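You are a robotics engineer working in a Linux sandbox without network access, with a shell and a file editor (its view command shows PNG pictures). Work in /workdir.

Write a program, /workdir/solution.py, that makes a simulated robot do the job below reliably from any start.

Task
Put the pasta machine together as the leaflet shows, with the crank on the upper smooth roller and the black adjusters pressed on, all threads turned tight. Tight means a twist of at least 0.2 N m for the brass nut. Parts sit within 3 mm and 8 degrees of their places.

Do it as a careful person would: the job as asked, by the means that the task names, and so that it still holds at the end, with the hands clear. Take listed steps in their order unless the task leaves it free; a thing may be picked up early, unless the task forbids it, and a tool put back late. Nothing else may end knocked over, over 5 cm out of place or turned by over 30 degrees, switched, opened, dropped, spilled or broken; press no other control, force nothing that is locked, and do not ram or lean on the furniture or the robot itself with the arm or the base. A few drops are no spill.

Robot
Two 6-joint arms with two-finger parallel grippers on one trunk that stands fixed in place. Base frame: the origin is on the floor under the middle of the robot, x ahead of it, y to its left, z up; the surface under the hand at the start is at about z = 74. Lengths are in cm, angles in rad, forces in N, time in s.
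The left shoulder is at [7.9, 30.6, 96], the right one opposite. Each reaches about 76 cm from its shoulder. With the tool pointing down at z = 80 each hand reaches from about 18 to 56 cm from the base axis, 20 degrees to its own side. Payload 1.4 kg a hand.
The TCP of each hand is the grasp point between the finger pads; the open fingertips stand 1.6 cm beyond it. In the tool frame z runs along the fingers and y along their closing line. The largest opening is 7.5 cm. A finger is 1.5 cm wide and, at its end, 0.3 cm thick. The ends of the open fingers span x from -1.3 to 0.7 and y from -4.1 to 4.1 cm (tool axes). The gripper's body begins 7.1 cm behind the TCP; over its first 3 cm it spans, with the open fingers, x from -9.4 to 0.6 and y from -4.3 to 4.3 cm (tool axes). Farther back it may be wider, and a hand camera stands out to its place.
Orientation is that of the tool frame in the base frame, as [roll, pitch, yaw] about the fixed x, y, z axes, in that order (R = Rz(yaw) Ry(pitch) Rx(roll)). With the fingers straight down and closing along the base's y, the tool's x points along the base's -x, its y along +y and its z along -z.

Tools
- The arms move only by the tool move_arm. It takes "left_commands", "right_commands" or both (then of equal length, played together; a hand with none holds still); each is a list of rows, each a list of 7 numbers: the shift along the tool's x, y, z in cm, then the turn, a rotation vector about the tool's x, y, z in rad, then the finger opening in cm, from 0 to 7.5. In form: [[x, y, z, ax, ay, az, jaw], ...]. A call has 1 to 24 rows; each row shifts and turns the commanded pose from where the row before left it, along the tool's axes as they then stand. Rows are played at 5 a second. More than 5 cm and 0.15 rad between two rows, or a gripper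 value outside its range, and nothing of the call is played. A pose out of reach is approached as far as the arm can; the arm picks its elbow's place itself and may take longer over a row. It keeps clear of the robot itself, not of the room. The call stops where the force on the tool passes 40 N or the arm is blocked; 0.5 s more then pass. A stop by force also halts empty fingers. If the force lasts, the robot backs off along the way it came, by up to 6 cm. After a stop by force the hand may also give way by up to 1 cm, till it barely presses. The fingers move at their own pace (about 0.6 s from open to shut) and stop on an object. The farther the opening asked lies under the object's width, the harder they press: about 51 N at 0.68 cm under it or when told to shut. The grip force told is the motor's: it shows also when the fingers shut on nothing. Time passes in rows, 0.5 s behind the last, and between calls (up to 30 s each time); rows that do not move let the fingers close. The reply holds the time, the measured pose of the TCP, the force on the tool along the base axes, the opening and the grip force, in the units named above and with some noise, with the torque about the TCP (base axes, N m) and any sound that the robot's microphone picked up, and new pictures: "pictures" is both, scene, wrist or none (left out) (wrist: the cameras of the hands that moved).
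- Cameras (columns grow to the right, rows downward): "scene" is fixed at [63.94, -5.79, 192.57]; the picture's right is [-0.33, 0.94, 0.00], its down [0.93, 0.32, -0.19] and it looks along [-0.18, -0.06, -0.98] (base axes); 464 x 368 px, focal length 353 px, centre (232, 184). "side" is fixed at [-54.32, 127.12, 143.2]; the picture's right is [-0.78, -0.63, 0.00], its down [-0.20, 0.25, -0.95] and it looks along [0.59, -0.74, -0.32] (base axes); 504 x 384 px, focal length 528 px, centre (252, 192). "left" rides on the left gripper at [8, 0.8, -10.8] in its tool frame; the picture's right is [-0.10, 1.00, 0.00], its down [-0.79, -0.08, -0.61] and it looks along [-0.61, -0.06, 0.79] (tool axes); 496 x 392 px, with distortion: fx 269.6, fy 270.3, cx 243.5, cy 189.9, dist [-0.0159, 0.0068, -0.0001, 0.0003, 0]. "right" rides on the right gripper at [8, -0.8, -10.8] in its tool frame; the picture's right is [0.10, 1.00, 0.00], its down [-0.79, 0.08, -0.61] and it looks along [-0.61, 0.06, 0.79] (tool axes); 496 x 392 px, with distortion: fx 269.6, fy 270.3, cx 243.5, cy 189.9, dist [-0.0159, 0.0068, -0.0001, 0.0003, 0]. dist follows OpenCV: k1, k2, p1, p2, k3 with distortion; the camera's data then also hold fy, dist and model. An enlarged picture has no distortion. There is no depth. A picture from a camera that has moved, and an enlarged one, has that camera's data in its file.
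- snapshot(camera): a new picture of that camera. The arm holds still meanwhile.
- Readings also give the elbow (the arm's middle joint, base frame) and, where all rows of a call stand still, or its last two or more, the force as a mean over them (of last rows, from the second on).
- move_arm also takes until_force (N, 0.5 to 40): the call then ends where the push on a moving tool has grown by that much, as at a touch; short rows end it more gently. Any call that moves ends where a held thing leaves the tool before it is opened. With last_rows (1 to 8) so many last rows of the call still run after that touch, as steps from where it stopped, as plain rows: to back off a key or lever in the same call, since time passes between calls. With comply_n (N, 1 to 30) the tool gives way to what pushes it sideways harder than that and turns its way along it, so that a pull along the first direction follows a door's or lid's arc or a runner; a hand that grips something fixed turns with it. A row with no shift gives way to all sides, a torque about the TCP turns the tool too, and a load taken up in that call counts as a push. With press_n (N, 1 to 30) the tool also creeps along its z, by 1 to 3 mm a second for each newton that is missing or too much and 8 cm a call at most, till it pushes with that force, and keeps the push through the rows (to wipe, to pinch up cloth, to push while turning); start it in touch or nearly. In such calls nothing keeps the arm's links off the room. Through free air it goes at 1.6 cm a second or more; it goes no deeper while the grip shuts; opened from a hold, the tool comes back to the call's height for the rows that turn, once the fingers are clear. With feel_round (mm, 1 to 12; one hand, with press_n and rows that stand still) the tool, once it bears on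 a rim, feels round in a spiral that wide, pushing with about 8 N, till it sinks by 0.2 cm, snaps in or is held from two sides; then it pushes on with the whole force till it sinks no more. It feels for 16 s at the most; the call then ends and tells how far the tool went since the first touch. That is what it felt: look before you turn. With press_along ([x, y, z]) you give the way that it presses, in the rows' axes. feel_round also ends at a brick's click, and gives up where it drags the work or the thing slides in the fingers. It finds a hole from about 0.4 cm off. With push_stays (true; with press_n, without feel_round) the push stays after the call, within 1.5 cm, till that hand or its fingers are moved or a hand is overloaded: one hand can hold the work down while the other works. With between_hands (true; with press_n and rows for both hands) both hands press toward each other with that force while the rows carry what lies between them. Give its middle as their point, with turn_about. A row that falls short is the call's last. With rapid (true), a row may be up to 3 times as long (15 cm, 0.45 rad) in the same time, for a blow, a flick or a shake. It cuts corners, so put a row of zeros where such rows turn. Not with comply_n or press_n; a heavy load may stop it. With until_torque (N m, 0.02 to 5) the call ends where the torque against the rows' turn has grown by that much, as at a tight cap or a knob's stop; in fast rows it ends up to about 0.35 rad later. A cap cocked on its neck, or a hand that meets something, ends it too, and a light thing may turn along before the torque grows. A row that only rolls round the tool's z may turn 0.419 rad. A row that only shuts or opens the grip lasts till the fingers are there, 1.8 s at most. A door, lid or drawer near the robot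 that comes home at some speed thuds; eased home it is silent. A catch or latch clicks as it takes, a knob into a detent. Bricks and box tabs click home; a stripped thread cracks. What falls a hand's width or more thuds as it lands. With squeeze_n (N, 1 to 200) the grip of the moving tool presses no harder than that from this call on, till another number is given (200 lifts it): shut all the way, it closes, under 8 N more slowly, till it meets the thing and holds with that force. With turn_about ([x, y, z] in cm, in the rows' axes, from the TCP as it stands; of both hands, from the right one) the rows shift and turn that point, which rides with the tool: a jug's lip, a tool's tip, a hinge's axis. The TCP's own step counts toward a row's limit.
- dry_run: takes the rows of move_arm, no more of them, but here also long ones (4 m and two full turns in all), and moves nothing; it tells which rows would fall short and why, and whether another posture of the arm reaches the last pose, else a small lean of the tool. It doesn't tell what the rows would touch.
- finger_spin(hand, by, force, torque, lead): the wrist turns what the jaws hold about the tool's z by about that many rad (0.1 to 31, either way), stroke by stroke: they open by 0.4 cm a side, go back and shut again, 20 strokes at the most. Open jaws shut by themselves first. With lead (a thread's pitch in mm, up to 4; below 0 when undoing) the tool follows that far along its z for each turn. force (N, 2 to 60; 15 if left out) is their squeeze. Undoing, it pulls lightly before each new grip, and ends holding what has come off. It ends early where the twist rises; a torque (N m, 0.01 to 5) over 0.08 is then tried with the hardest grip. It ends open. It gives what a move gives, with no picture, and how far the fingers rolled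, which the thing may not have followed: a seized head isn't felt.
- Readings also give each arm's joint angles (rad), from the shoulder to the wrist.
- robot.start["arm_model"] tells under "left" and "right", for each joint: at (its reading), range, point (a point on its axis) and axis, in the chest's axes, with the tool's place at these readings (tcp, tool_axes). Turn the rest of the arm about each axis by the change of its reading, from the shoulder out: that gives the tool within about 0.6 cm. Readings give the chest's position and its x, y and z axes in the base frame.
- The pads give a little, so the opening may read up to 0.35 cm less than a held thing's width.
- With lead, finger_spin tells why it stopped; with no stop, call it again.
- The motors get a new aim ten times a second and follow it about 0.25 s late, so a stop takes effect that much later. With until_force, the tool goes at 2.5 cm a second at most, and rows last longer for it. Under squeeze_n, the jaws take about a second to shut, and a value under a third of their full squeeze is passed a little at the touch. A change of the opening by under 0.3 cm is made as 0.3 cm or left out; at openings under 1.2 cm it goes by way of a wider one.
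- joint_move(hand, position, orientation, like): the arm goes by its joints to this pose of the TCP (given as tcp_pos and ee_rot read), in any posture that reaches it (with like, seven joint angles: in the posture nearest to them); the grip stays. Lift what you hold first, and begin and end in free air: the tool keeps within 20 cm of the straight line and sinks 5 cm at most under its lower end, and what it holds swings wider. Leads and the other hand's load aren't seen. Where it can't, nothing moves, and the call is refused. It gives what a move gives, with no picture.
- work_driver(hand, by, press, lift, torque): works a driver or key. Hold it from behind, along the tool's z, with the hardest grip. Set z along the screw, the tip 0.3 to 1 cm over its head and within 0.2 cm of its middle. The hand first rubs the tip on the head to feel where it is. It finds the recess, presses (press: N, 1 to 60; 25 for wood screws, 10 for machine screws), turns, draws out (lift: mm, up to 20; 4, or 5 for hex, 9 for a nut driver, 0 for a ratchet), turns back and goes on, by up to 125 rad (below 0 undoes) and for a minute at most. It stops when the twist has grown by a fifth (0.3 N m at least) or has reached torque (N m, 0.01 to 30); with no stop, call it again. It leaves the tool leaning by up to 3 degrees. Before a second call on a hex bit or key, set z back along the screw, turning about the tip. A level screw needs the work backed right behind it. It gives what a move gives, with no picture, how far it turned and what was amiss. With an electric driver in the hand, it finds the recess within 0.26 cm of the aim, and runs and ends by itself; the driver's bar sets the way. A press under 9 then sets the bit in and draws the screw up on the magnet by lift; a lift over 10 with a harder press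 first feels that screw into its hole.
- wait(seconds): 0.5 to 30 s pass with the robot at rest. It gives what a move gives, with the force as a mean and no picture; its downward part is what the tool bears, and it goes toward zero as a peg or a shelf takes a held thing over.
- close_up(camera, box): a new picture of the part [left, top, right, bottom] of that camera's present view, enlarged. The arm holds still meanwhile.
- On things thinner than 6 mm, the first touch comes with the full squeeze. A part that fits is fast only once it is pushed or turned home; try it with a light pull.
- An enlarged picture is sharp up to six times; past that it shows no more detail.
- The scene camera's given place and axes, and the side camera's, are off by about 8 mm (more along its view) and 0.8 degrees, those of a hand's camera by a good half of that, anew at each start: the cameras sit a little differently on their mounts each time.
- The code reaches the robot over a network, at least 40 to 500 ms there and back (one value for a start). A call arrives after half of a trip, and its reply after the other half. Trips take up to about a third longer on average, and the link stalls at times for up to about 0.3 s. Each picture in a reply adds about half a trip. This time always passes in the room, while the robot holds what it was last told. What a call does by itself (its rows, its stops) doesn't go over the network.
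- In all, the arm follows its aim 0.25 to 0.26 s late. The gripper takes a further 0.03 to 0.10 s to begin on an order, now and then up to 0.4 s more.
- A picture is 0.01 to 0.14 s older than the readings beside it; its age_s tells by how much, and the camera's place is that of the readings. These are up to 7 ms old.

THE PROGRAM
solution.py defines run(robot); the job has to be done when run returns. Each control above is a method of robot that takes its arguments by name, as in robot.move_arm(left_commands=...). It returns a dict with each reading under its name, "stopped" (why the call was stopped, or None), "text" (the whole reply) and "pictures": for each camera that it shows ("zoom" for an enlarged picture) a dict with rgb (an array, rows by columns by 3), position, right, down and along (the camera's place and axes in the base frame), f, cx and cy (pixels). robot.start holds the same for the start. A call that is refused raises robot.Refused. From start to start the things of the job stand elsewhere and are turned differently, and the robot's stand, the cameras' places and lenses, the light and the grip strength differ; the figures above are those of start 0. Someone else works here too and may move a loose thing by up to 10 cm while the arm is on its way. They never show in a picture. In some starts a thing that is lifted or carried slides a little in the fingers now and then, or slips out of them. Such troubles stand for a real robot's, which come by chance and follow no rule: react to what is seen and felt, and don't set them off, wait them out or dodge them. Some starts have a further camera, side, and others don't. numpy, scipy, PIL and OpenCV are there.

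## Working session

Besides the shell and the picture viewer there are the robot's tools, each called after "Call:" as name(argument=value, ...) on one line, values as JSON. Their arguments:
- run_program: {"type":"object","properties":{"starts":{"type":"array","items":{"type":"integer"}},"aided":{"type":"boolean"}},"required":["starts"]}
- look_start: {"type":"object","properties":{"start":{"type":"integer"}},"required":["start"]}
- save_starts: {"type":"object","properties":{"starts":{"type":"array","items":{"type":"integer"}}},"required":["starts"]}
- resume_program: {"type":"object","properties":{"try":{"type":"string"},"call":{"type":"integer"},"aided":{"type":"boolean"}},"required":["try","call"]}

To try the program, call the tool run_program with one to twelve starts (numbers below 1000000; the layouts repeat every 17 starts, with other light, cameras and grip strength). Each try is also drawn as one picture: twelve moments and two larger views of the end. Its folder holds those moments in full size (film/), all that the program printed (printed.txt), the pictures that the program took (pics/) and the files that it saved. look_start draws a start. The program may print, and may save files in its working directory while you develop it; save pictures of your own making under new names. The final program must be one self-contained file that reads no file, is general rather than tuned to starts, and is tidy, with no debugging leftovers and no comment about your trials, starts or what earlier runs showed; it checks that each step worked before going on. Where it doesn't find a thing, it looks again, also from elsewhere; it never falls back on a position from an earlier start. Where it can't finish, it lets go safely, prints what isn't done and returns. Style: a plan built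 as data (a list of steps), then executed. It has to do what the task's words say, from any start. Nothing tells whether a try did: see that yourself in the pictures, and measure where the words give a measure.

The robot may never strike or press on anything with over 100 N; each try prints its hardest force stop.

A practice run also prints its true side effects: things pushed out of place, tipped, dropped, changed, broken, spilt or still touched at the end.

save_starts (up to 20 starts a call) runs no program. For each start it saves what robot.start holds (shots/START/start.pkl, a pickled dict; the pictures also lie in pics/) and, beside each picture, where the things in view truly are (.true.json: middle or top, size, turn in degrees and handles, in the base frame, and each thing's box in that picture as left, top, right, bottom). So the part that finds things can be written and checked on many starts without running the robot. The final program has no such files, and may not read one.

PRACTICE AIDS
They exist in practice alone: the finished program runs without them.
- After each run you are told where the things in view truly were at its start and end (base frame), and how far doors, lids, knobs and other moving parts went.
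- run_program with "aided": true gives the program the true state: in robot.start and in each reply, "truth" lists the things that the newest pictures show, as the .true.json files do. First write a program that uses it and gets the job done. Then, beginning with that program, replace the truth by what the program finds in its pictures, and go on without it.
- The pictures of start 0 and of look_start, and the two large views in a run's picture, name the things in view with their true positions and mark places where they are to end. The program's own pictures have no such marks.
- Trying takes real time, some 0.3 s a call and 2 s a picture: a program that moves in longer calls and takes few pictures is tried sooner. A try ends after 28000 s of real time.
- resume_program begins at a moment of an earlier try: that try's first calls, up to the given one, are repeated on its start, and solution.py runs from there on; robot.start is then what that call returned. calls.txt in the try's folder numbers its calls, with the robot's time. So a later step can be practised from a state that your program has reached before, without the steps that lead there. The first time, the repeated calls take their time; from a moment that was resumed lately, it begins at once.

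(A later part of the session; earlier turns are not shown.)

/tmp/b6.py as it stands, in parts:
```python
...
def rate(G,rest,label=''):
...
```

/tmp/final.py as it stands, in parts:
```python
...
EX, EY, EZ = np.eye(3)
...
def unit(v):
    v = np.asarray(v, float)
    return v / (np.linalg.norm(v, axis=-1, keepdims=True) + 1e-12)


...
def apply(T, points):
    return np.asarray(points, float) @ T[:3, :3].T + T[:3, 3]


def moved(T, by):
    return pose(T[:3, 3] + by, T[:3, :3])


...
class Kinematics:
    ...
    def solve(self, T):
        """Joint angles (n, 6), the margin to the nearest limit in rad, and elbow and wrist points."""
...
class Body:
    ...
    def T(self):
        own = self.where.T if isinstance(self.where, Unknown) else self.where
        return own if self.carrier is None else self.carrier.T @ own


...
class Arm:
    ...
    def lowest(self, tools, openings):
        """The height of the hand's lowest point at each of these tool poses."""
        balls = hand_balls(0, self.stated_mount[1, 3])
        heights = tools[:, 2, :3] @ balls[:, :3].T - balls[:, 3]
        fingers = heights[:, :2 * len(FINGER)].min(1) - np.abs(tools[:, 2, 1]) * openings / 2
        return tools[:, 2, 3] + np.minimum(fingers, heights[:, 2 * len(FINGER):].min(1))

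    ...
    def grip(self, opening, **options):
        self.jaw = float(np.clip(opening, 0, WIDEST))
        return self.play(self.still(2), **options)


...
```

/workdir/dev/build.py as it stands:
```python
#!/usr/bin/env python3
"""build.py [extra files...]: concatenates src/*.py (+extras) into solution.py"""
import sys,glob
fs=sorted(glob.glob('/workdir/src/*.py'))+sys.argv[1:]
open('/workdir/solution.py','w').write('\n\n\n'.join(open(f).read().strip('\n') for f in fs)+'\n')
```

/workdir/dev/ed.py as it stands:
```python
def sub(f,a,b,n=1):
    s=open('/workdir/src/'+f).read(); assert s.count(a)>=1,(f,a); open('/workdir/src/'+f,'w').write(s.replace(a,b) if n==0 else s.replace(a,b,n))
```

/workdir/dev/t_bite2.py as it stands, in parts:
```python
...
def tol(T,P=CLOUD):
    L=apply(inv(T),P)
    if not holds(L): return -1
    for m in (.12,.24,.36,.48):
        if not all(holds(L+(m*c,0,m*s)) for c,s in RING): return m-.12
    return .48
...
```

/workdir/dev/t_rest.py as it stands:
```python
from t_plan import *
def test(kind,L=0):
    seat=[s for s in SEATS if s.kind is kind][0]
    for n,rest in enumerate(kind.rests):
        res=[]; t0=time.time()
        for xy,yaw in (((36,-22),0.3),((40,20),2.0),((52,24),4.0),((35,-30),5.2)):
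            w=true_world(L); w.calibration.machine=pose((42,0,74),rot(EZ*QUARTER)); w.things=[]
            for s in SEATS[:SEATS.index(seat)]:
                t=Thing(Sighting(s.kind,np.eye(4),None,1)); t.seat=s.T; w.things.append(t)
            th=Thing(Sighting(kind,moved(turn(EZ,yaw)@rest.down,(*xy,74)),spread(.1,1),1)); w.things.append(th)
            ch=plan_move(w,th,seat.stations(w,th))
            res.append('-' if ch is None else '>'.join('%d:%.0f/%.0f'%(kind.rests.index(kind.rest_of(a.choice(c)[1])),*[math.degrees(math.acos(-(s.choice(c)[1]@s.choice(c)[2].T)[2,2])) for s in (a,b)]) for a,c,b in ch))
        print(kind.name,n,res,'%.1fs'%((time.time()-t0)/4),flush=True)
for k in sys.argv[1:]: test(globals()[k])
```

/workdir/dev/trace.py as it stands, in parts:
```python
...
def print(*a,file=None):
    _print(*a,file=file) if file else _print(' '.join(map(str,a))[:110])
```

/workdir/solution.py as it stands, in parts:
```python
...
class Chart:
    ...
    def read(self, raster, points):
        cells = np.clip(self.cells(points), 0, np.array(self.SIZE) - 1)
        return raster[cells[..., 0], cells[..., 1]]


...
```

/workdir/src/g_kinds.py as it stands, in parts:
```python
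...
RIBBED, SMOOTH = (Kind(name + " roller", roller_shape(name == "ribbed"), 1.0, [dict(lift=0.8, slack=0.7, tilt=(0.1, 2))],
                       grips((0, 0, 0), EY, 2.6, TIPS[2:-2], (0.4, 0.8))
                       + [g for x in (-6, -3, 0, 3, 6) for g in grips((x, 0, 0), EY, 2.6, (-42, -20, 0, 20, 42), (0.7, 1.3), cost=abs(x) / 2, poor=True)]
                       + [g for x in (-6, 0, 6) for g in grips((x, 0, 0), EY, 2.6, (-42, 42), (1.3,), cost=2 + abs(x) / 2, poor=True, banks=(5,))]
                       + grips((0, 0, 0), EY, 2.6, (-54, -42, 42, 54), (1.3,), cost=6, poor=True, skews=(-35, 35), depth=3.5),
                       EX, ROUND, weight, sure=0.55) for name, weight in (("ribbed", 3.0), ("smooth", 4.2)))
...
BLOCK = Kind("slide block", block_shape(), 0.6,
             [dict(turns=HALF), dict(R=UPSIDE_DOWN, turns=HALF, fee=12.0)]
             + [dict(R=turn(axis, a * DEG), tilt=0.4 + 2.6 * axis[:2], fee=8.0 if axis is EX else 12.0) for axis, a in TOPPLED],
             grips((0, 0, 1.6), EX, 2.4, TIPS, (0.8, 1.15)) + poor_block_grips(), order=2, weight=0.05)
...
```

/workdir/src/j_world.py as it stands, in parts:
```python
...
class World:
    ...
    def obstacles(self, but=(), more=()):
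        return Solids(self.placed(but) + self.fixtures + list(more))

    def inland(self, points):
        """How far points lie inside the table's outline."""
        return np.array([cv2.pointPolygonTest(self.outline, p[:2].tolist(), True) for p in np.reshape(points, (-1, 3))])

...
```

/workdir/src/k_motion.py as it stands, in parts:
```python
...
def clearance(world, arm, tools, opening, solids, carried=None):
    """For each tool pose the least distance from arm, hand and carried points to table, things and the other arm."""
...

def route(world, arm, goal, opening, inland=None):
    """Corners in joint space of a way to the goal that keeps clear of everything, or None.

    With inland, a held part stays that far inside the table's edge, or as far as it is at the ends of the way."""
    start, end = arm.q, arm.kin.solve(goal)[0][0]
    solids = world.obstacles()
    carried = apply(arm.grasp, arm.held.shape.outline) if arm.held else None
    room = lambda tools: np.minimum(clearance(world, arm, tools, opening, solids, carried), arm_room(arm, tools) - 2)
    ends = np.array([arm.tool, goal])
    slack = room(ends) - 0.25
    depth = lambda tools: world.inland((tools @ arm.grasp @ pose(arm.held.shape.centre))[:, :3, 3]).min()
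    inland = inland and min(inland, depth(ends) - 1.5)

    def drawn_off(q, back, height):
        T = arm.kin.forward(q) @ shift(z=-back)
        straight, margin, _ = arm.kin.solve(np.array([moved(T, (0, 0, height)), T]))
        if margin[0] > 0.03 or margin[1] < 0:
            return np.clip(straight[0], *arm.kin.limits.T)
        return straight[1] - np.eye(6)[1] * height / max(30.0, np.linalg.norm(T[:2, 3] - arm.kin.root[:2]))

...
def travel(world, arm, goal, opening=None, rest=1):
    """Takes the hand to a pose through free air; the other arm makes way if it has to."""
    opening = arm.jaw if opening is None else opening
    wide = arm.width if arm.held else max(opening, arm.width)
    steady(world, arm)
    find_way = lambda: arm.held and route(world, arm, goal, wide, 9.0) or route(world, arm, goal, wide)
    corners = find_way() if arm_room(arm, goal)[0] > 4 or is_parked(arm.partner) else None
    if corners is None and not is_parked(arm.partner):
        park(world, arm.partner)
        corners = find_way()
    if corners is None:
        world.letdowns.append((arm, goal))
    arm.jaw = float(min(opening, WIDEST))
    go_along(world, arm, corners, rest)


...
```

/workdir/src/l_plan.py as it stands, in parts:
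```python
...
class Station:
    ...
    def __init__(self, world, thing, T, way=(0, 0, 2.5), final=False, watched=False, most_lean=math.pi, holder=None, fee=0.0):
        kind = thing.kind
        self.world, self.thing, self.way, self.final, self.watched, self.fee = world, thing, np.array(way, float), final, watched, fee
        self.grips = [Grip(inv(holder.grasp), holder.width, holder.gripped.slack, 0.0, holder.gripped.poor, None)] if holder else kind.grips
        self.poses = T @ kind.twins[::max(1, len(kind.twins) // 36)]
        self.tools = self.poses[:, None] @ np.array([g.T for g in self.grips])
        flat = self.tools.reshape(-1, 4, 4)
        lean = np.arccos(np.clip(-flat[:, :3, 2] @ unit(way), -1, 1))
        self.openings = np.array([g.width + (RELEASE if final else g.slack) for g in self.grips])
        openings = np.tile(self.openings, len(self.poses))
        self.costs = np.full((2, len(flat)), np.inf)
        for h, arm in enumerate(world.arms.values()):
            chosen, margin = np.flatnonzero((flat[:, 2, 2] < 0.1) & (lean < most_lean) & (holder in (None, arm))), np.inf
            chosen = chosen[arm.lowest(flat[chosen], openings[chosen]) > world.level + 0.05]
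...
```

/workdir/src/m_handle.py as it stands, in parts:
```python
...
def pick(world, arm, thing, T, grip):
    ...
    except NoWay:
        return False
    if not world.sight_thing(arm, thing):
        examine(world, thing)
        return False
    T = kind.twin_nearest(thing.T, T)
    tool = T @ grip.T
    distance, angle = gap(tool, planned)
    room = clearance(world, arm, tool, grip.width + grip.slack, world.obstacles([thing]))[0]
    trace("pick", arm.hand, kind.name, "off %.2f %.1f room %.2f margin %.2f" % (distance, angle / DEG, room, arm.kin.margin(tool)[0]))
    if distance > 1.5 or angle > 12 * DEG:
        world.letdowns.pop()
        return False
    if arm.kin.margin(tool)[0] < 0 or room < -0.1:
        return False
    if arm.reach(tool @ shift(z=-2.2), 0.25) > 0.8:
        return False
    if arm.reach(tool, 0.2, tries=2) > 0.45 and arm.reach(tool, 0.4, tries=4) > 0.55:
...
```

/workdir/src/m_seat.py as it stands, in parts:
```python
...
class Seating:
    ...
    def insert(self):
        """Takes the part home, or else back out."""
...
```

```bash
cd /workdir; cat src/j_world.py
```

```text
# ---------------------------------------------------------------- what is where

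class Thing:
    """A part or rack: loose on the table, in a hand, or seated at a pose in the machine's frame (proven once seen there)."""

    def __init__(self, sighting):
        self.kind, self.shape = sighting.kind, sighting.kind.shape
        self.T, self.cov, self.score, self.lead = sighting.T, sighting.cov, sighting.score, sighting.lead
        self.seat, self.proven, self.snapped, self.fell = None, False, False, False
        self.sighted_at, self.shifts, self.examined, self.pin = sighting.centre, 0, False, np.zeros(4)

    @property
    def centre(self):
        return apply(self.T, self.shape.centre)


STAND = Shape().block((-20, 14.5), (-42, 42), (0, 90)).block((-20, 17.6), (-42, 42), (0, 87.5)).finish()


class World:
    """The robot's picture of the table, and the looks that keep it true."""

    def __init__(self, robot):
        self.robot = robot
        self.calibration = Calibration(74.0)
        self.arms = {hand: Arm(robot, hand, self.calibration) for hand in HANDS}
        self.arms["left"].partner, self.arms["right"].partner = self.arms["right"], self.arms["left"]
        self.lens = robot.start["pictures"]["scene"]
        self.things, self.fixtures, self.outline = [], [(STAND, np.eye(4))], None
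        self.has_machine, self.berth = False, None
        self.filled, self.refuted, self.letdowns = {}, [], []
        self.fallen, self.drops, self.orderly = set(), {}, None

    @property
    def machine(self):
        return self.calibration.machine

    @property
    def level(self):
        return self.calibration.level

    def loose(self, kind=None):
        held = [arm.held for arm in self.arms.values()]
        return [t for t in self.things if t.seat is None and t not in held and kind in (None, t.kind)]

    def built(self, but=()):
        seated = [(t.shape, self.machine @ t.seat) for t in self.things if t.seat is not None and t not in but]
        return [(BASE.shape, self.machine)] * self.has_machine + seated

    def placed(self, but=()):
        """Shapes and poses of all that stands on the table."""
        return self.built(but) + [(t.shape, t.T) for t in self.loose() if t not in but]

    def obstacles(self, but=(), more=()):
        return Solids(self.placed(but) + self.fixtures + list(more))

    def inland(self, points):
        """How far points lie inside the table's outline."""
        return np.array([cv2.pointPolygonTest(self.outline, p[:2].tolist(), True) for p in np.reshape(points, (-1, 3))])

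    @property
    def sides(self):
        """The least and the greatest y for the arms: a wall may stand just beyond either end of the table."""
        return (-56.0, 56.0) if self.outline is None else (self.outline[:, 1].min() - 1.5, self.outline[:, 1].max() + 1.5)

    def on_table(self, point):
        return self.inland(point)[0] > -2

    def unfound(self):
        """The kinds of parts of which too few have been seen for sure."""
        is_sure = lambda t: t.score > 0.6 or t not in self.loose()
        return [kind for kind, count in KIT.items() if kind.grips and sum(t.kind is kind and is_sure(t) for t in self.things) < count]

    def reserved(self):
        """Patches of the table that stay free for the machine and for the hands at its ends."""
        patch = np.array([(x, y, 0) for x in (-16, 21) for y in (-9, 9)])
        place = apply(self.machine if self.berth is None else self.berth, patch)
        return [np.vstack([apply(self.machine, patch), place, place + (12, 0, 0)])]

    def forget(self, thing):
        """Strikes out a thing that is not where it was believed to be."""
        self.things.remove(thing)
        if thing.seat is not None:
            self.fallen.add(thing.kind)
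        self.filled = {seat: part for seat, part in self.filled.items() if part is not thing}

    # -- pictures

    def expected_view(self, arm=None):
        """A camera's present view, without taking a picture."""
        if arm is None:
            return View(self.lens, self.calibration.scene(camera_pose(self.lens)))
        return View(dict(arm.lens, dist=0), arm.camera)

    def sees_machine(self, arm, tool, held, T, opening):
        """Whether the hand's camera would make out the machine past the fingers and a held shape at T."""
        view = self.expected_view(arm)
        view.T = tool @ arm.mount
        blockers = Solids(self.built() + [(held, T), (hand_shape(opening), tool)])
        return sum(len(view.visible(shape, P, blockers, 250)) for shape, P in self.built() if shape in LANDMARKS) > 150

    def shows_machine(self, arm, tools):
        """For each tool pose, whether the hand's camera has a good part of the base, a frame or a bar in its picture."""
        view, cameras, shares = self.expected_view(arm), tools @ arm.mount, [np.zeros(len(tools))]
        for shape, T in self.built():
            if shape in LANDMARKS:
                local = (apply(T, shape.spots) - cameras[:, None, :3, 3]) @ cameras[:, :3, :3]
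                shares.append((np.abs(local[..., :2]) * view.f < local[..., 2:] * view.size / 2).all(2).mean(1))
        return np.max(shares, 0) > 0.45

    def close_up(self, arm, points, border=0.0):
        """An enlarged picture, by a hand's camera or else the scene's, that shows these points."""
        whole = self.expected_view(arm)
        points = np.reshape(points, (-1, 3))
        pixels, pad = whole.project(points), border * whole.scale(points.mean(0))
        low, high = np.clip(pixels.min(0) - pad, 0, whole.size), np.clip(pixels.max(0) + pad, 0, whole.size)
        half = whole.size / 2 * np.clip(((high - low) / whole.size).max(), 1 / 6, 1)
        middle = np.clip((low + high) / 2, half, whole.size - half)
        box = np.round(np.concatenate([middle - half, middle + half])).astype(int).tolist()
        reply = self.robot.close_up(camera=arm.hand if arm else "scene", box=box)
        if arm and arm.hand + "_tcp_pos" in reply:
            arm.note(reply)
        return View(reply["pictures"]["zoom"], self.expected_view(arm).T)

    def arm_mask(self, view, poses):
        mask = np.zeros(view.size[::-1], np.uint8)
        for arm, T in poses:
            centres, radii = arm.balls(T, arm.width)
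            for centre, radius in zip(centres[0], radii):
                if (centre - view.T[:3, 3]) @ view.T[:3, 2] > 3:
                    cv2.circle(mask, view.project(centre).astype(int).tolist(), int((radius + 1.2) * view.scale(centre)), 1, -1)
        return mask > 0

    def work_area(self, view, far=82):
        mask = np.zeros(view.size[::-1], np.uint8)
        corners = [(x, y, self.level) for x, y in ((16, -67), (far, -67), (far, 67), (16, 67))]
        return cv2.fillConvexPoly(mask, view.project(corners).astype(np.int32), 1) > 0

    def overview(self):
        """The work area from the scene camera, put together from enlarged tiles."""
        whole = self.robot.snapshot(camera="scene")["pictures"]["scene"]
        view = self.expected_view()
        tile = (view.size * min(1.0, view.scale(np.array([50, 0, self.level])) / 11)).astype(int)
        y, x = np.nonzero(self.work_area(view))
        cover = lambda v, n, limit: np.linspace(v.min(), max(v.min(), v.max() - n), math.ceil((np.ptp(v) + 1) / (n - 2))).clip(0, limit - n).astype(int)
        tiles = [self.robot.close_up(camera="scene", box=[int(v) for v in (left, top, left + tile[0], top + tile[1])])["pictures"]["zoom"]
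                 for top in cover(y, tile[1], view.size[1]) for left in cover(x[(y >= top) & (y < top + tile[1])], tile[0], view.size[0])]
        return add_paints(View(stitch(whole, tiles), view.T), self.level)

    def table_top(self, view):
        """Marks the pixels of the table that neither the arms nor the leaflet cover; notes the table's outline and the leaflet."""
        scale = view.scale(np.array([50, 0, self.level])) / 4
        small = lambda image: cv2.resize(image.astype(np.uint8), None, fx=0.25, fy=0.25, interpolation=cv2.INTER_AREA)
        disc = lambda cm: cv2.getStructuringElement(cv2.MORPH_ELLIPSE, (2 * round(cm * scale / 2) + 1,) * 2)
        hull = lambda mask: cv2.convexHull(np.argwhere(mask)[:, ::-1] * 4 + 2)
        filled = lambda corners: cv2.fillConvexPoly(np.zeros(view.size[::-1], np.uint8), corners, 1)
        arms = self.arm_mask(view, [(arm, arm.tool) for arm in self.arms.values()])
        labels, _ = ndimage.label(cv2.erode(small(view.paints[TABLE]), disc(1)) > 200)
        sizes = np.bincount(labels.ravel())[1:]
        corners = hull(np.isin(labels, 1 + np.flatnonzero(sizes > 0.01 * sizes.max())))
        top, around = (cv2.dilate(filled(corners), np.ones((int(cm * 8 * scale),) * 2)) > 0 for cm in (0.4, 1.75))
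        paper = cv2.morphologyEx(small(view.paints[STEEL] * (around & ~arms)), cv2.MORPH_OPEN, disc(0.5)) > 128
        paper = ndimage.binary_fill_holes(cv2.morphologyEx(paper.astype(np.uint8), cv2.MORPH_CLOSE, disc(1)))
        labels, count = ndimage.label(cv2.morphologyEx(paper.astype(np.uint8), cv2.MORPH_OPEN, disc(5)))
        beyond = ~small(self.work_area(view, 78)).astype(bool) | (ndimage.binary_erosion(np.ones_like(paper), iterations=3) == 0)
        sheet = np.isin(labels, [k for k in range(1, count + 1) if beyond[labels == k].any()])
        if self.outline is None:
            self.outline = view.on_level(corners[:, 0], self.level)[:, :2].astype(np.float32)
        if sheet.any():
            top &= cv2.dilate(filled(hull(sheet)), np.ones((int(4 * scale),) * 2)) == 0
            self.fixtures[1:] = [leaflet_at(view.on_level(hull(sheet)[:, 0], self.level))]
        return top & ~arms & self.work_area(view)

    def survey(self):
        """Looks over the whole table for the machine and for all loose things."""
        view = self.overview()
        record_view(view)
        allowed = self.table_top(view)
        if not (self.has_machine and self.sight_machine(None, view)):
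            self.find_machine(view, allowed)
        if self.fallen and self.orderly is not None:
            view.changed = changes(view, self.orderly)
        known, others = self.loose(), self.built()
        self.things = [t for t in self.things if t not in known]
        others += [(arm.held.shape, arm.tool @ arm.grasp) for arm in self.arms.values() if arm.held]
        erase(view, others)
        for kind, count in KIT.items():
            count -= sum(t.kind is kind for t in self.things)
            beneath = self.built() + [(t.shape, t.T) for t in known if t.kind is not kind]
            things = self.look_for(view, kind, count, others, allowed, beneath) if count else []
            for thing in [t for t in known if t.kind is kind]:
                anew = next((t for t in things if np.linalg.norm(t.centre - thing.centre) < 2), None)
                if anew is None:
                    thing.score = min(thing.score, 0.45 if view.marks(allowed, thing.centre) else 0.61)
                    things.append(thing)
                elif thing.score > 0.6 and not thing.fell:
                    anew.fell = False
                    if kind.rest_of(anew.T) is not kind.rest_of(thing.T) and np.linalg.norm(anew.centre - thing.centre) < 0.8:
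                        things[things.index(anew)] = thing
            things = sorted(things, key=lambda t: -t.score)[:count]
            trace("survey", kind.name, [(t.centre.round(1).tolist(), round(heading(t.T) / DEG), round(t.score, 2)) for t in things])
            self.things += things
            others += [(t.shape, t.T) for t in things]
            erase(view, [(t.shape, t.T) for t in things if t.score > 0.6])
        if self.orderly is None or not (self.unfound() or any(t.fell for t in self.loose())):
            self.orderly = likeness(view)

    def look_for(self, view, kind, count, others, allowed, beneath):
        """Things of a kind in a picture: first as they usually lie, then in every way that they can, fallen ones on other things too."""
        found = []
        for every_rest in (False, True)[:len(kind.rests) + (kind in self.fallen)]:
            if sum(s.score > 0.6 for s in found) < count or kind in self.fallen:
                relief = Relief(self.level, beneath * (every_rest and kind in self.fallen))
                more = search(view, kind, relief, others, count + 1, allowed, self.on_table, every_rest)
                more = [s for s in more if s.score > 0.6 or kind in self.fallen or not (every_rest and kind.rest_of(s.T).fee)]
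                found = sorted(found + more, key=lambda s: -s.score)
        things = []
        for sighting in found:
            near = lambda centre: np.linalg.norm(sighting.centre - centre) < 1.5
            if not any(near(t.centre) for t in things) and (sighting.score > 0.7 or not any(near(c) for k, c in self.refuted if k is kind)):
                things.append(Thing(sighting))
                things[-1].cov = sighting.cov + kind.rest_of(sighting.T).spread(sighting.T, 0.35, 1.0)
                things[-1].fell = kind in self.fallen
        return things

    def screens(self, arm):
        """The fingers and the leaflet, which hide things from a hand's camera."""
        return [(hand_shape(arm.width), arm.tool)] + self.fixtures[1:]

    def scan(self, arm, kind, point):
        """Looks for a part round a point with a hand's camera; tells whether one was found."""
        corners = point + np.array([(-12, -12, 0), (12, -12, 0), (12, 12, 0), (-12, 12, 0)])
        view = add_paints(self.close_up(arm, corners), self.level, white=0.1)
        if self.shows_machine(arm, arm.tool[None])[0]:
            self.sight_machine(arm, view)
        doubtful, screens = self.loose(kind), self.screens(arm)
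        others, view.changed = self.placed(doubtful), np.True_
        erase(view, others)
        allowed = view.mask([(Shape().block(*zip(corners.min(0), corners.max(0) + (0, 0, 1))).finish(), np.eye(4))]) & ~view.mask(screens)
        found = self.look_for(view, kind, 1, others + screens, allowed, others)
        found = [t for t in found if t.score > 0.62 and view.inside(view.project(t.centre[None]), 10)[0]][:1]
        trace("scan", kind.name, point, [(t.centre, t.score) for t in found])
        snap("scan", view, [Body(t.shape, t.T) for t in found])
        if found:
            self.things = [t for t in self.things if t not in doubtful] + found
        return bool(found)

    def find_machine(self, view, allowed):
        found = search(view, BASE, Relief(self.level), [], 1, allowed, self.on_table)
        if not found:
            raise Trouble("the machine's base is not in sight")
        self.calibration.machine = pose((*found[0].T[:2, 3], self.level), rot(EZ * heading(found[0].T)))
        self.calibration.loosen(3, 6)
        self.has_machine = True
        self.sight_machine(None, view)

    def riders(self, arm, camera):
        """The hand and what it holds, as bodies that ride with its camera."""
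        bodies = [Body(hand_shape(arm.width), inv(arm.mount), camera, matched=False)]
        return bodies + ([Body(arm.held.shape, arm.hold, camera, matched=False)] if arm.held else [])

    def fit_machine(self, arm, view, calibration):
        """Fits the machine into a picture and corrects a calibration by it; gives the support, or 0 if it is not seen well."""
        view.T = self.expected_view(arm).T
        rows = calibration.hand_rows(arm.hand, arm.kin, arm.q, arm.torque, view.T) if arm else calibration.scene_rows(view.T)
        camera = Unknown(view.T, calibration.expect(rows))
        doubtful = [t for t in self.things if t.seat is not None and not t.proven]
        marks = [Body(shape, T, matched=shape in LANDMARKS) for shape, T in self.built(doubtful)]
        hiding = [Body(t.shape, t.T, matched=False) for t in self.loose() if t.shape.radius > 6]
        hiding += [Body(t.shape, self.machine @ t.seat, matched=False) for t in doubtful]
        hiding += self.riders(arm, camera) if arm else [Body(s, T, matched=False) for hand in self.arms.values() for s, T in hand.solids()]
        support, seen = align(view, camera, marks, hiding)
        strain = camera.strain
        trace("sight", arm and arm.hand, "support %.2f seen %d strain %.1f" % (support, seen, strain), camera.offset[:3], camera.offset[3:] / DEG)
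        record("sight", arm and (arm.hand, arm.read, arm.torque), inv(self.machine) @ camera.T, camera.cov, support)
        snap("machine", view, marks + hiding)
        calibration.absorb(rows, camera)
        return support * (seen > 80 and support > (0.48 if strain < 12 else 0.6) and strain < 80), seen

    def sight_machine(self, arm, view):
        """Corrects the calibration by a picture of the machine, more freely if that fits far better; tells whether it was seen."""
        if arm:
            self.calibration.move_on(arm.hand, arm.q)
        better = copy.deepcopy(self.calibration)
        support, seen = self.fit_machine(arm, view, better)
        if support < 0.76:
            freer = copy.deepcopy(self.calibration)
            if arm:
                freer.unsettle(arm.hand)
            else:
                freer.loosen(2.5, 7)
            other, _ = self.fit_machine(arm, view, freer)
            if other > support + 0.04 + 12 / max(seen, 1) * bool(support):
                better, support = freer, other
        if support:
            before = self.expected_view().T
            self.calibration.adopt(better)
            for thing in self.loose() if arm else ():
                thing.T = self.expected_view().T @ inv(before) @ thing.T
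        view.T = self.expected_view(arm).T
        return bool(support)

    def sight_thing(self, arm, thing):
        """Fits a loose thing afresh into a hand's picture; tells whether it is still about where it was."""
        kind, shape = thing.kind, thing.shape
        relief = Relief(self.level, self.placed([thing]) * thing.fell)
        level = float(np.median(relief.under(shape, thing.T)[1]))
        view = add_paints(self.close_up(arm, apply(thing.T, shape.corners), 3.0), self.level, white=0.1)
        others = self.placed([thing]) + [(hand_shape(arm.width), arm.tool)]
        if thing.score > 0.6 and Solids(others).hidden(view.T[:3, 3], apply(thing.T, shape.spots)).mean() > 0.8:
            return True
        cov = thing.cov + spread((0.35, 0.35, 0.2), (0.4, 0.4, 3.0)) + spread(0.2, (3, 3, 0)) * thing.fell
        sunk = lambda s: relief.sunk(shape, s.T)
        former_lead = lambda s: thing.lead * (s.T[:3, 0] @ thing.T[:3, 0])
        rating = lambda s: s.score * (0.6 + 0.4 * s.paint) - 0.2 * sunk(s) + 0.25 * former_lead(s)
        best, rivals = judge(view, kind, thing.T, cov, others, True), []
        if kind.rest_of(thing.T).turns > 4:
            best = max(best, judge(view, kind, reversed_pose(best.T, best.centre), cov, others, True), key=rating)
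        wobbly = thing.fell or shape.radius < 2.5 and kind.rest_of(thing.T).fee > 0
        if best.score < kind.sure or wobbly:
            for rest in enumerate(kind.rests):
                rivals += [judge_resting(view, kind, T, relief, others, 1.0, 6.0, spread(0.2, 0.4), True)
                           for _, _, T in sweep(view, kind, [rest], thing.centre, level, 2.5)[:2 + (len(kind.rests) == 1)]]
        rivals = [s for s in rivals if not view.grazes(thing.centre) or np.linalg.norm(s.centre - thing.centre) < 2.5]
        trace("rivals", [(round(rating(s), 2), round(s.paint, 2), round(sunk(s), 2), kind.rests.index(kind.rest_of(s.T))) for s in [best] + rivals])
        rival = max(rivals, key=rating, default=best)
        best = rival if rating(rival) > rating(best) + (0.02 if wobbly else 0.1) else best
        if sunk(best):
            ray = best.centre - view.T[:3, 3]
            best = judge(view, kind, moved(best.T, ray / ray[2] * (sunk(best) + 0.3)), spread((0.4, 0.4, 0.08), (0.4, 0.4, 3.0)), others, True)
        trace("thing", kind.name, "score %.2f" % best.score, best.centre - thing.centre, "turn %.1f" % (gap(kind.twin_nearest(best.T, thing.T), thing.T)[1] / DEG), best.centre)
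        snap(kind.name, view, [Body(shape, best.T)] + [Body(s, T, matched=False) for s, T in others])
        if best.score < kind.sure - 0.15 * (np.linalg.norm(best.centre - thing.centre) < (3.5 if thing.score > 0.6 else 1.5)):
            return False
        thing.lead = former_lead(best) + best.lead
        thing.T = self.flip_to_pin(view, thing, best.T, others) if kind is BAR else best.T
        thing.cov, thing.score = best.cov, max(thing.score, best.score)
        return True

    def flip_to_pin(self, view, bar, T, others):
        """The flip of a bar's fitted pose that all looks for its pin so far speak for."""
        poses = T @ FLIPS
        former = int(np.argmin([gap(P, bar.T)[1] for P in poses]))
        votes = bar.pin[np.arange(4) ^ former] * (gap(poses[former], bar.T)[1] < 0.7) + pin_evidence(view, T, others) + (0.04, 0, 0, 0)
        for k, P in enumerate(poses):
            votes[k] -= max(0.0, self.level - 0.45 - apply(P, PIN.corners)[:, 2].min()) + 0.3 * (P[2, 2] < -0.7 and BAR not in self.fallen)
        bar.pin = votes[np.arange(4) ^ votes.argmax()]
        trace("pin", votes)
        return poses[votes.argmax()]

    def sight_held(self, arm, view, poses, cov, pivot):
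        """Fits the held thing into its hand's picture, starting from likely poses; gives the best fit."""
        shape = arm.held.shape
        part = view.crop(apply(poses[0], shape.centre), 1.6 * shape.radius + 1.5, 45.0)
        others = [(hand_shape(arm.width), arm.tool)] + self.built()
        best = max((locate(part, shape, T, cov, pivot, others) for T in poses), key=lambda body: body.support)
        trace("held", arm.held.kind.name, "support %.2f seen %d" % (best.support, best.seen), arm.tool[:3, :3].T @ best.where.offset[:3], arm.tool[:3, :3].T @ best.where.offset[3:] / DEG, "width", arm.width)
        snap("held", part, [best] + [Body(s, T, matched=False) for s, T in others])
        return best


LANDMARKS = (BASE.shape, FRAME.shape, BAR.shape)


def leaflet_at(outline):
    """The leaflet as a board that leans back from the near edge of its outline on the table's plane."""
    sides = [(a, b) for a, b in zip(outline, np.roll(outline, -1, 0)) if abs(b[1] - a[1]) > 2 * abs(b[0] - a[0])]
    weigh = lambda side: abs(side[1][1] - side[0][1]) * (max(side[0][0], side[1][0]) < outline[:, 0].min() + 10)
    a, b = sorted(max(sides, key=weigh), key=lambda p: p[1]) if sides else (outline[0], outline[0] + EY)
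    T = pose(a, rot(EZ * math.atan2(a[0] - b[0], b[1] - a[1])))
    local = apply(inv(T), outline)
    near = local[local[:, 0] < 2.5]
    board = Shape().block((0, 6), (near[:, 1].min() - 1, near[:, 1].max() + 1), (-3, 32)).finish()
    return board, T @ shift(local[:, 0].min() - 0.3) @ turn(EY, 20 * DEG)
```

```bash
cd /workdir/dev; python3 - <<'E'
from ed import sub
sub('j_world.py','''    @property
    def sides(self):
''','''    def inward(self, point):
        """The level direction that leads from a point away from the table's edge."""
        return unit(np.array([np.subtract(*self.inland([point + 2 * d, point - 2 * d])) for d in (EX, EY)] + [0.0]) + 1e-6 * EX)

    def raised(self, shape, T):
        """The pose, lifted out of the table if a fit has sunk it in."""
        return moved(T, (0, 0, max(0.0, self.level - apply(T, shape.corners)[:, 2].min())))

    @property
    def sides(self):
''')
sub('l_plan.py','''        self.poses = T @ kind.twins[::max(1, len(kind.twins) // 36)]
''','''        self.poses = world.raised(kind.shape, T) @ kind.twins[::max(1, len(kind.twins) // 36)]
''')
sub('m_handle.py','''    room = clearance(world, arm, tool, grip.width + grip.slack, world.obstacles([thing]))[0]
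''','''    room = clearance(world, arm, world.raised(kind.shape, T) @ grip.T, grip.width + grip.slack, world.obstacles([thing]))[0]
''')
sub('k_motion.py','''def route(world, arm, goal, opening, inland=None):
    """Corners in joint space of a way to the goal that keeps clear of everything, or None.

    With inland, a held part stays that far inside the table's edge, or as far as it is at the ends of the way."""
''','''def route(world, arm, goal, opening, inland=None, slant=0.0):
    """Corners in joint space of a way to the goal that keeps clear of everything, or None.

    With inland, a held part stays that far inside the table's edge, or as far as it is at the ends of the way.
    With slant, it leaves the edge behind by so much for each centimetre that it rises."""
''')
sub('k_motion.py','''        straight, margin, _ = arm.kin.solve(np.array([moved(T, (0, 0, height)), T]))
''','''        rise = height * EZ + (slant and world.inward(T[:3, 3]) * np.clip(14 - depth(T[None]), 0, slant * height))
        straight, margin, _ = arm.kin.solve(np.array([moved(T, rise), T]))
''')
sub('k_motion.py','''    find_way = lambda: arm.held and route(world, arm, goal, wide, 9.0) or route(world, arm, goal, wide)
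''','''    manners = [(9.0, 0.6), (9.0, 0.0), (None, 0.0)][0 if arm.held else 2:]
    find_way = lambda: next(filter(None, (route(world, arm, goal, wide, *manner) for manner in manners)), None)
''')
E
cat > /tmp/b7.py <<'E'
import sys; sys.path.insert(0,'/tmp')
from b6 import *
print(len(BLOCK.grips), len(SMOOTH.grips))
for k in range(6): rate(BLOCK.grips,BLOCK.rests[k],'now%d'%k)
from collections import Counter
bad=Counter()
for g in BLOCK.grips:
    W=g.T
    if W[2,2]>-.3: continue
    if arm.lowest(W[None],np.array([g.width+g.slack]))[0]<.05: continue
    t=tol(g.T)
    if t<.1: bad[(g.width,round(math.degrees(math.acos(-W[2,2]))),round(g.cost,1),t)]+=1
print(sorted(bad.items()))
E
time python3 /tmp/b7.py
```

```text
828 135
now0 416 any 73.2/73.8 t24 740 742 742 740 732 732 734 736 736 736 738 738 740 742 742 740 732 732 734 736 736 736 738 738
now1 16 any 65.2/68.5 t24 704 698 680 652 680 698 704 698 680 652 680 698 704 698 680 652 680 698 704 698 680 652 680 698
now2 167 any 70.6/71.2 t24 710 710 710 706 706 706 706 706 706 706 710 710 710 722 722 710 714 714 714 714 714 710 722 722
now3 85 any 70.6/71.2 t24 710 722 722 710 706 706 706 706 706 710 722 722 710 708 708 696 704 714 714 714 704 696 708 708
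now4 228 any 70.6/71.5 t24 706 706 706 706 710 710 710 726 734 728 714 714 714 714 714 728 734 726 710 710 710 706 706 706
now5 136 any 70.6/71.5 t24 706 706 706 726 734 726 710 710 710 706 704 714 714 714 704 706 710 710 710 726 734 726 706 706
[((1.9, 0, 4.9, 0.0), 4), ((1.9, 0, 5.2, 0.0), 4), ((1.9, 0, 6.0, -1), 4), ((1.9, 27, 8.2, 0.0), 2), ((1.9, 42, 5.2, 0.0), 4), ((1.9, 50, 5.2, 0.0), 4), ((1.9, 60, 14.3, 0.0), 4), ((2.4, 23, 7.2, 0.0), 2), ((2.4, 31, 8.2, 0.0), 2)]
real	0m18.184s
user	0m18.300s
sys	0m0.076s
```

```bash
cd /workdir/dev; (time python3 t_plan.py 13 14) 2>&1 & (time python3 t_rest.py BLOCK) 2>&1; wait
```

```text
slide block 0 ['0:11/11', '0:22/22', '0:22/22', '0:11/11'] 0.3s
slide block 1 ['1:52/38>2:40/50', '1:52/38>2:40/50', '1:52/38>2:40/50', '1:52/38>4:36/54>0:11/11'] 6.3s
slide block 2 ['2:40/50', '2:0/22>3:35/33', '2:48/42>0:22/22', '2:54/37>0:11/11'] 5.2s
slide block 3 ['3:35/33', '3:26/42', '3:35/33>0:22/22', '3:26/42>0:11/11'] 2.6s
slide block 4 ['4:36/54>3:35/33', '4:36/54>0:11/11', '4:54/37>0:22/22', '4:36/54>0:11/11'] 7.3s
13 crL0~ adR1~ berth[39.0, 0.0] | R42 R50 L22 L11 L15 L11 blL54p~ blL11 blR54p~ blR11 blL54p~ blL11 blR58p~ blR11 R22 R22 nuR33~ nuL0 R0 guL50~ guL11 adR31~ adL0 adR45~ adR0 crL33p~ crR22 103s
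slide block 5 ['5:6/54>0:11/11', '5:21/38>0:22/22', '5:9/55>0:11/11', '5:6/54>0:11/11'] 10.4s

real	2m9.628s
user	1m57.006s
sys	0m7.138s
14 crR22~ berth[39.0, 2.0] | R33 R50 L22 L11 roL30p~ roL11 L11 R33 R42 blR56~ blL11 blL58p~ blR22 R33 R11 nuR42~ nuL0 nuR50~ nuR0 guL56~ guL11 adR29~ adL0 adR44~ adR0 R22 44s

real	2m28.357s
user	2m34.504s
sys	0m0.164s
```

```bash
cd /workdir; python3 dev/build.py dev/trace.py; python3 -c "import ast;ast.parse(open('solution.py').read())"
```

```text
(no output)
```

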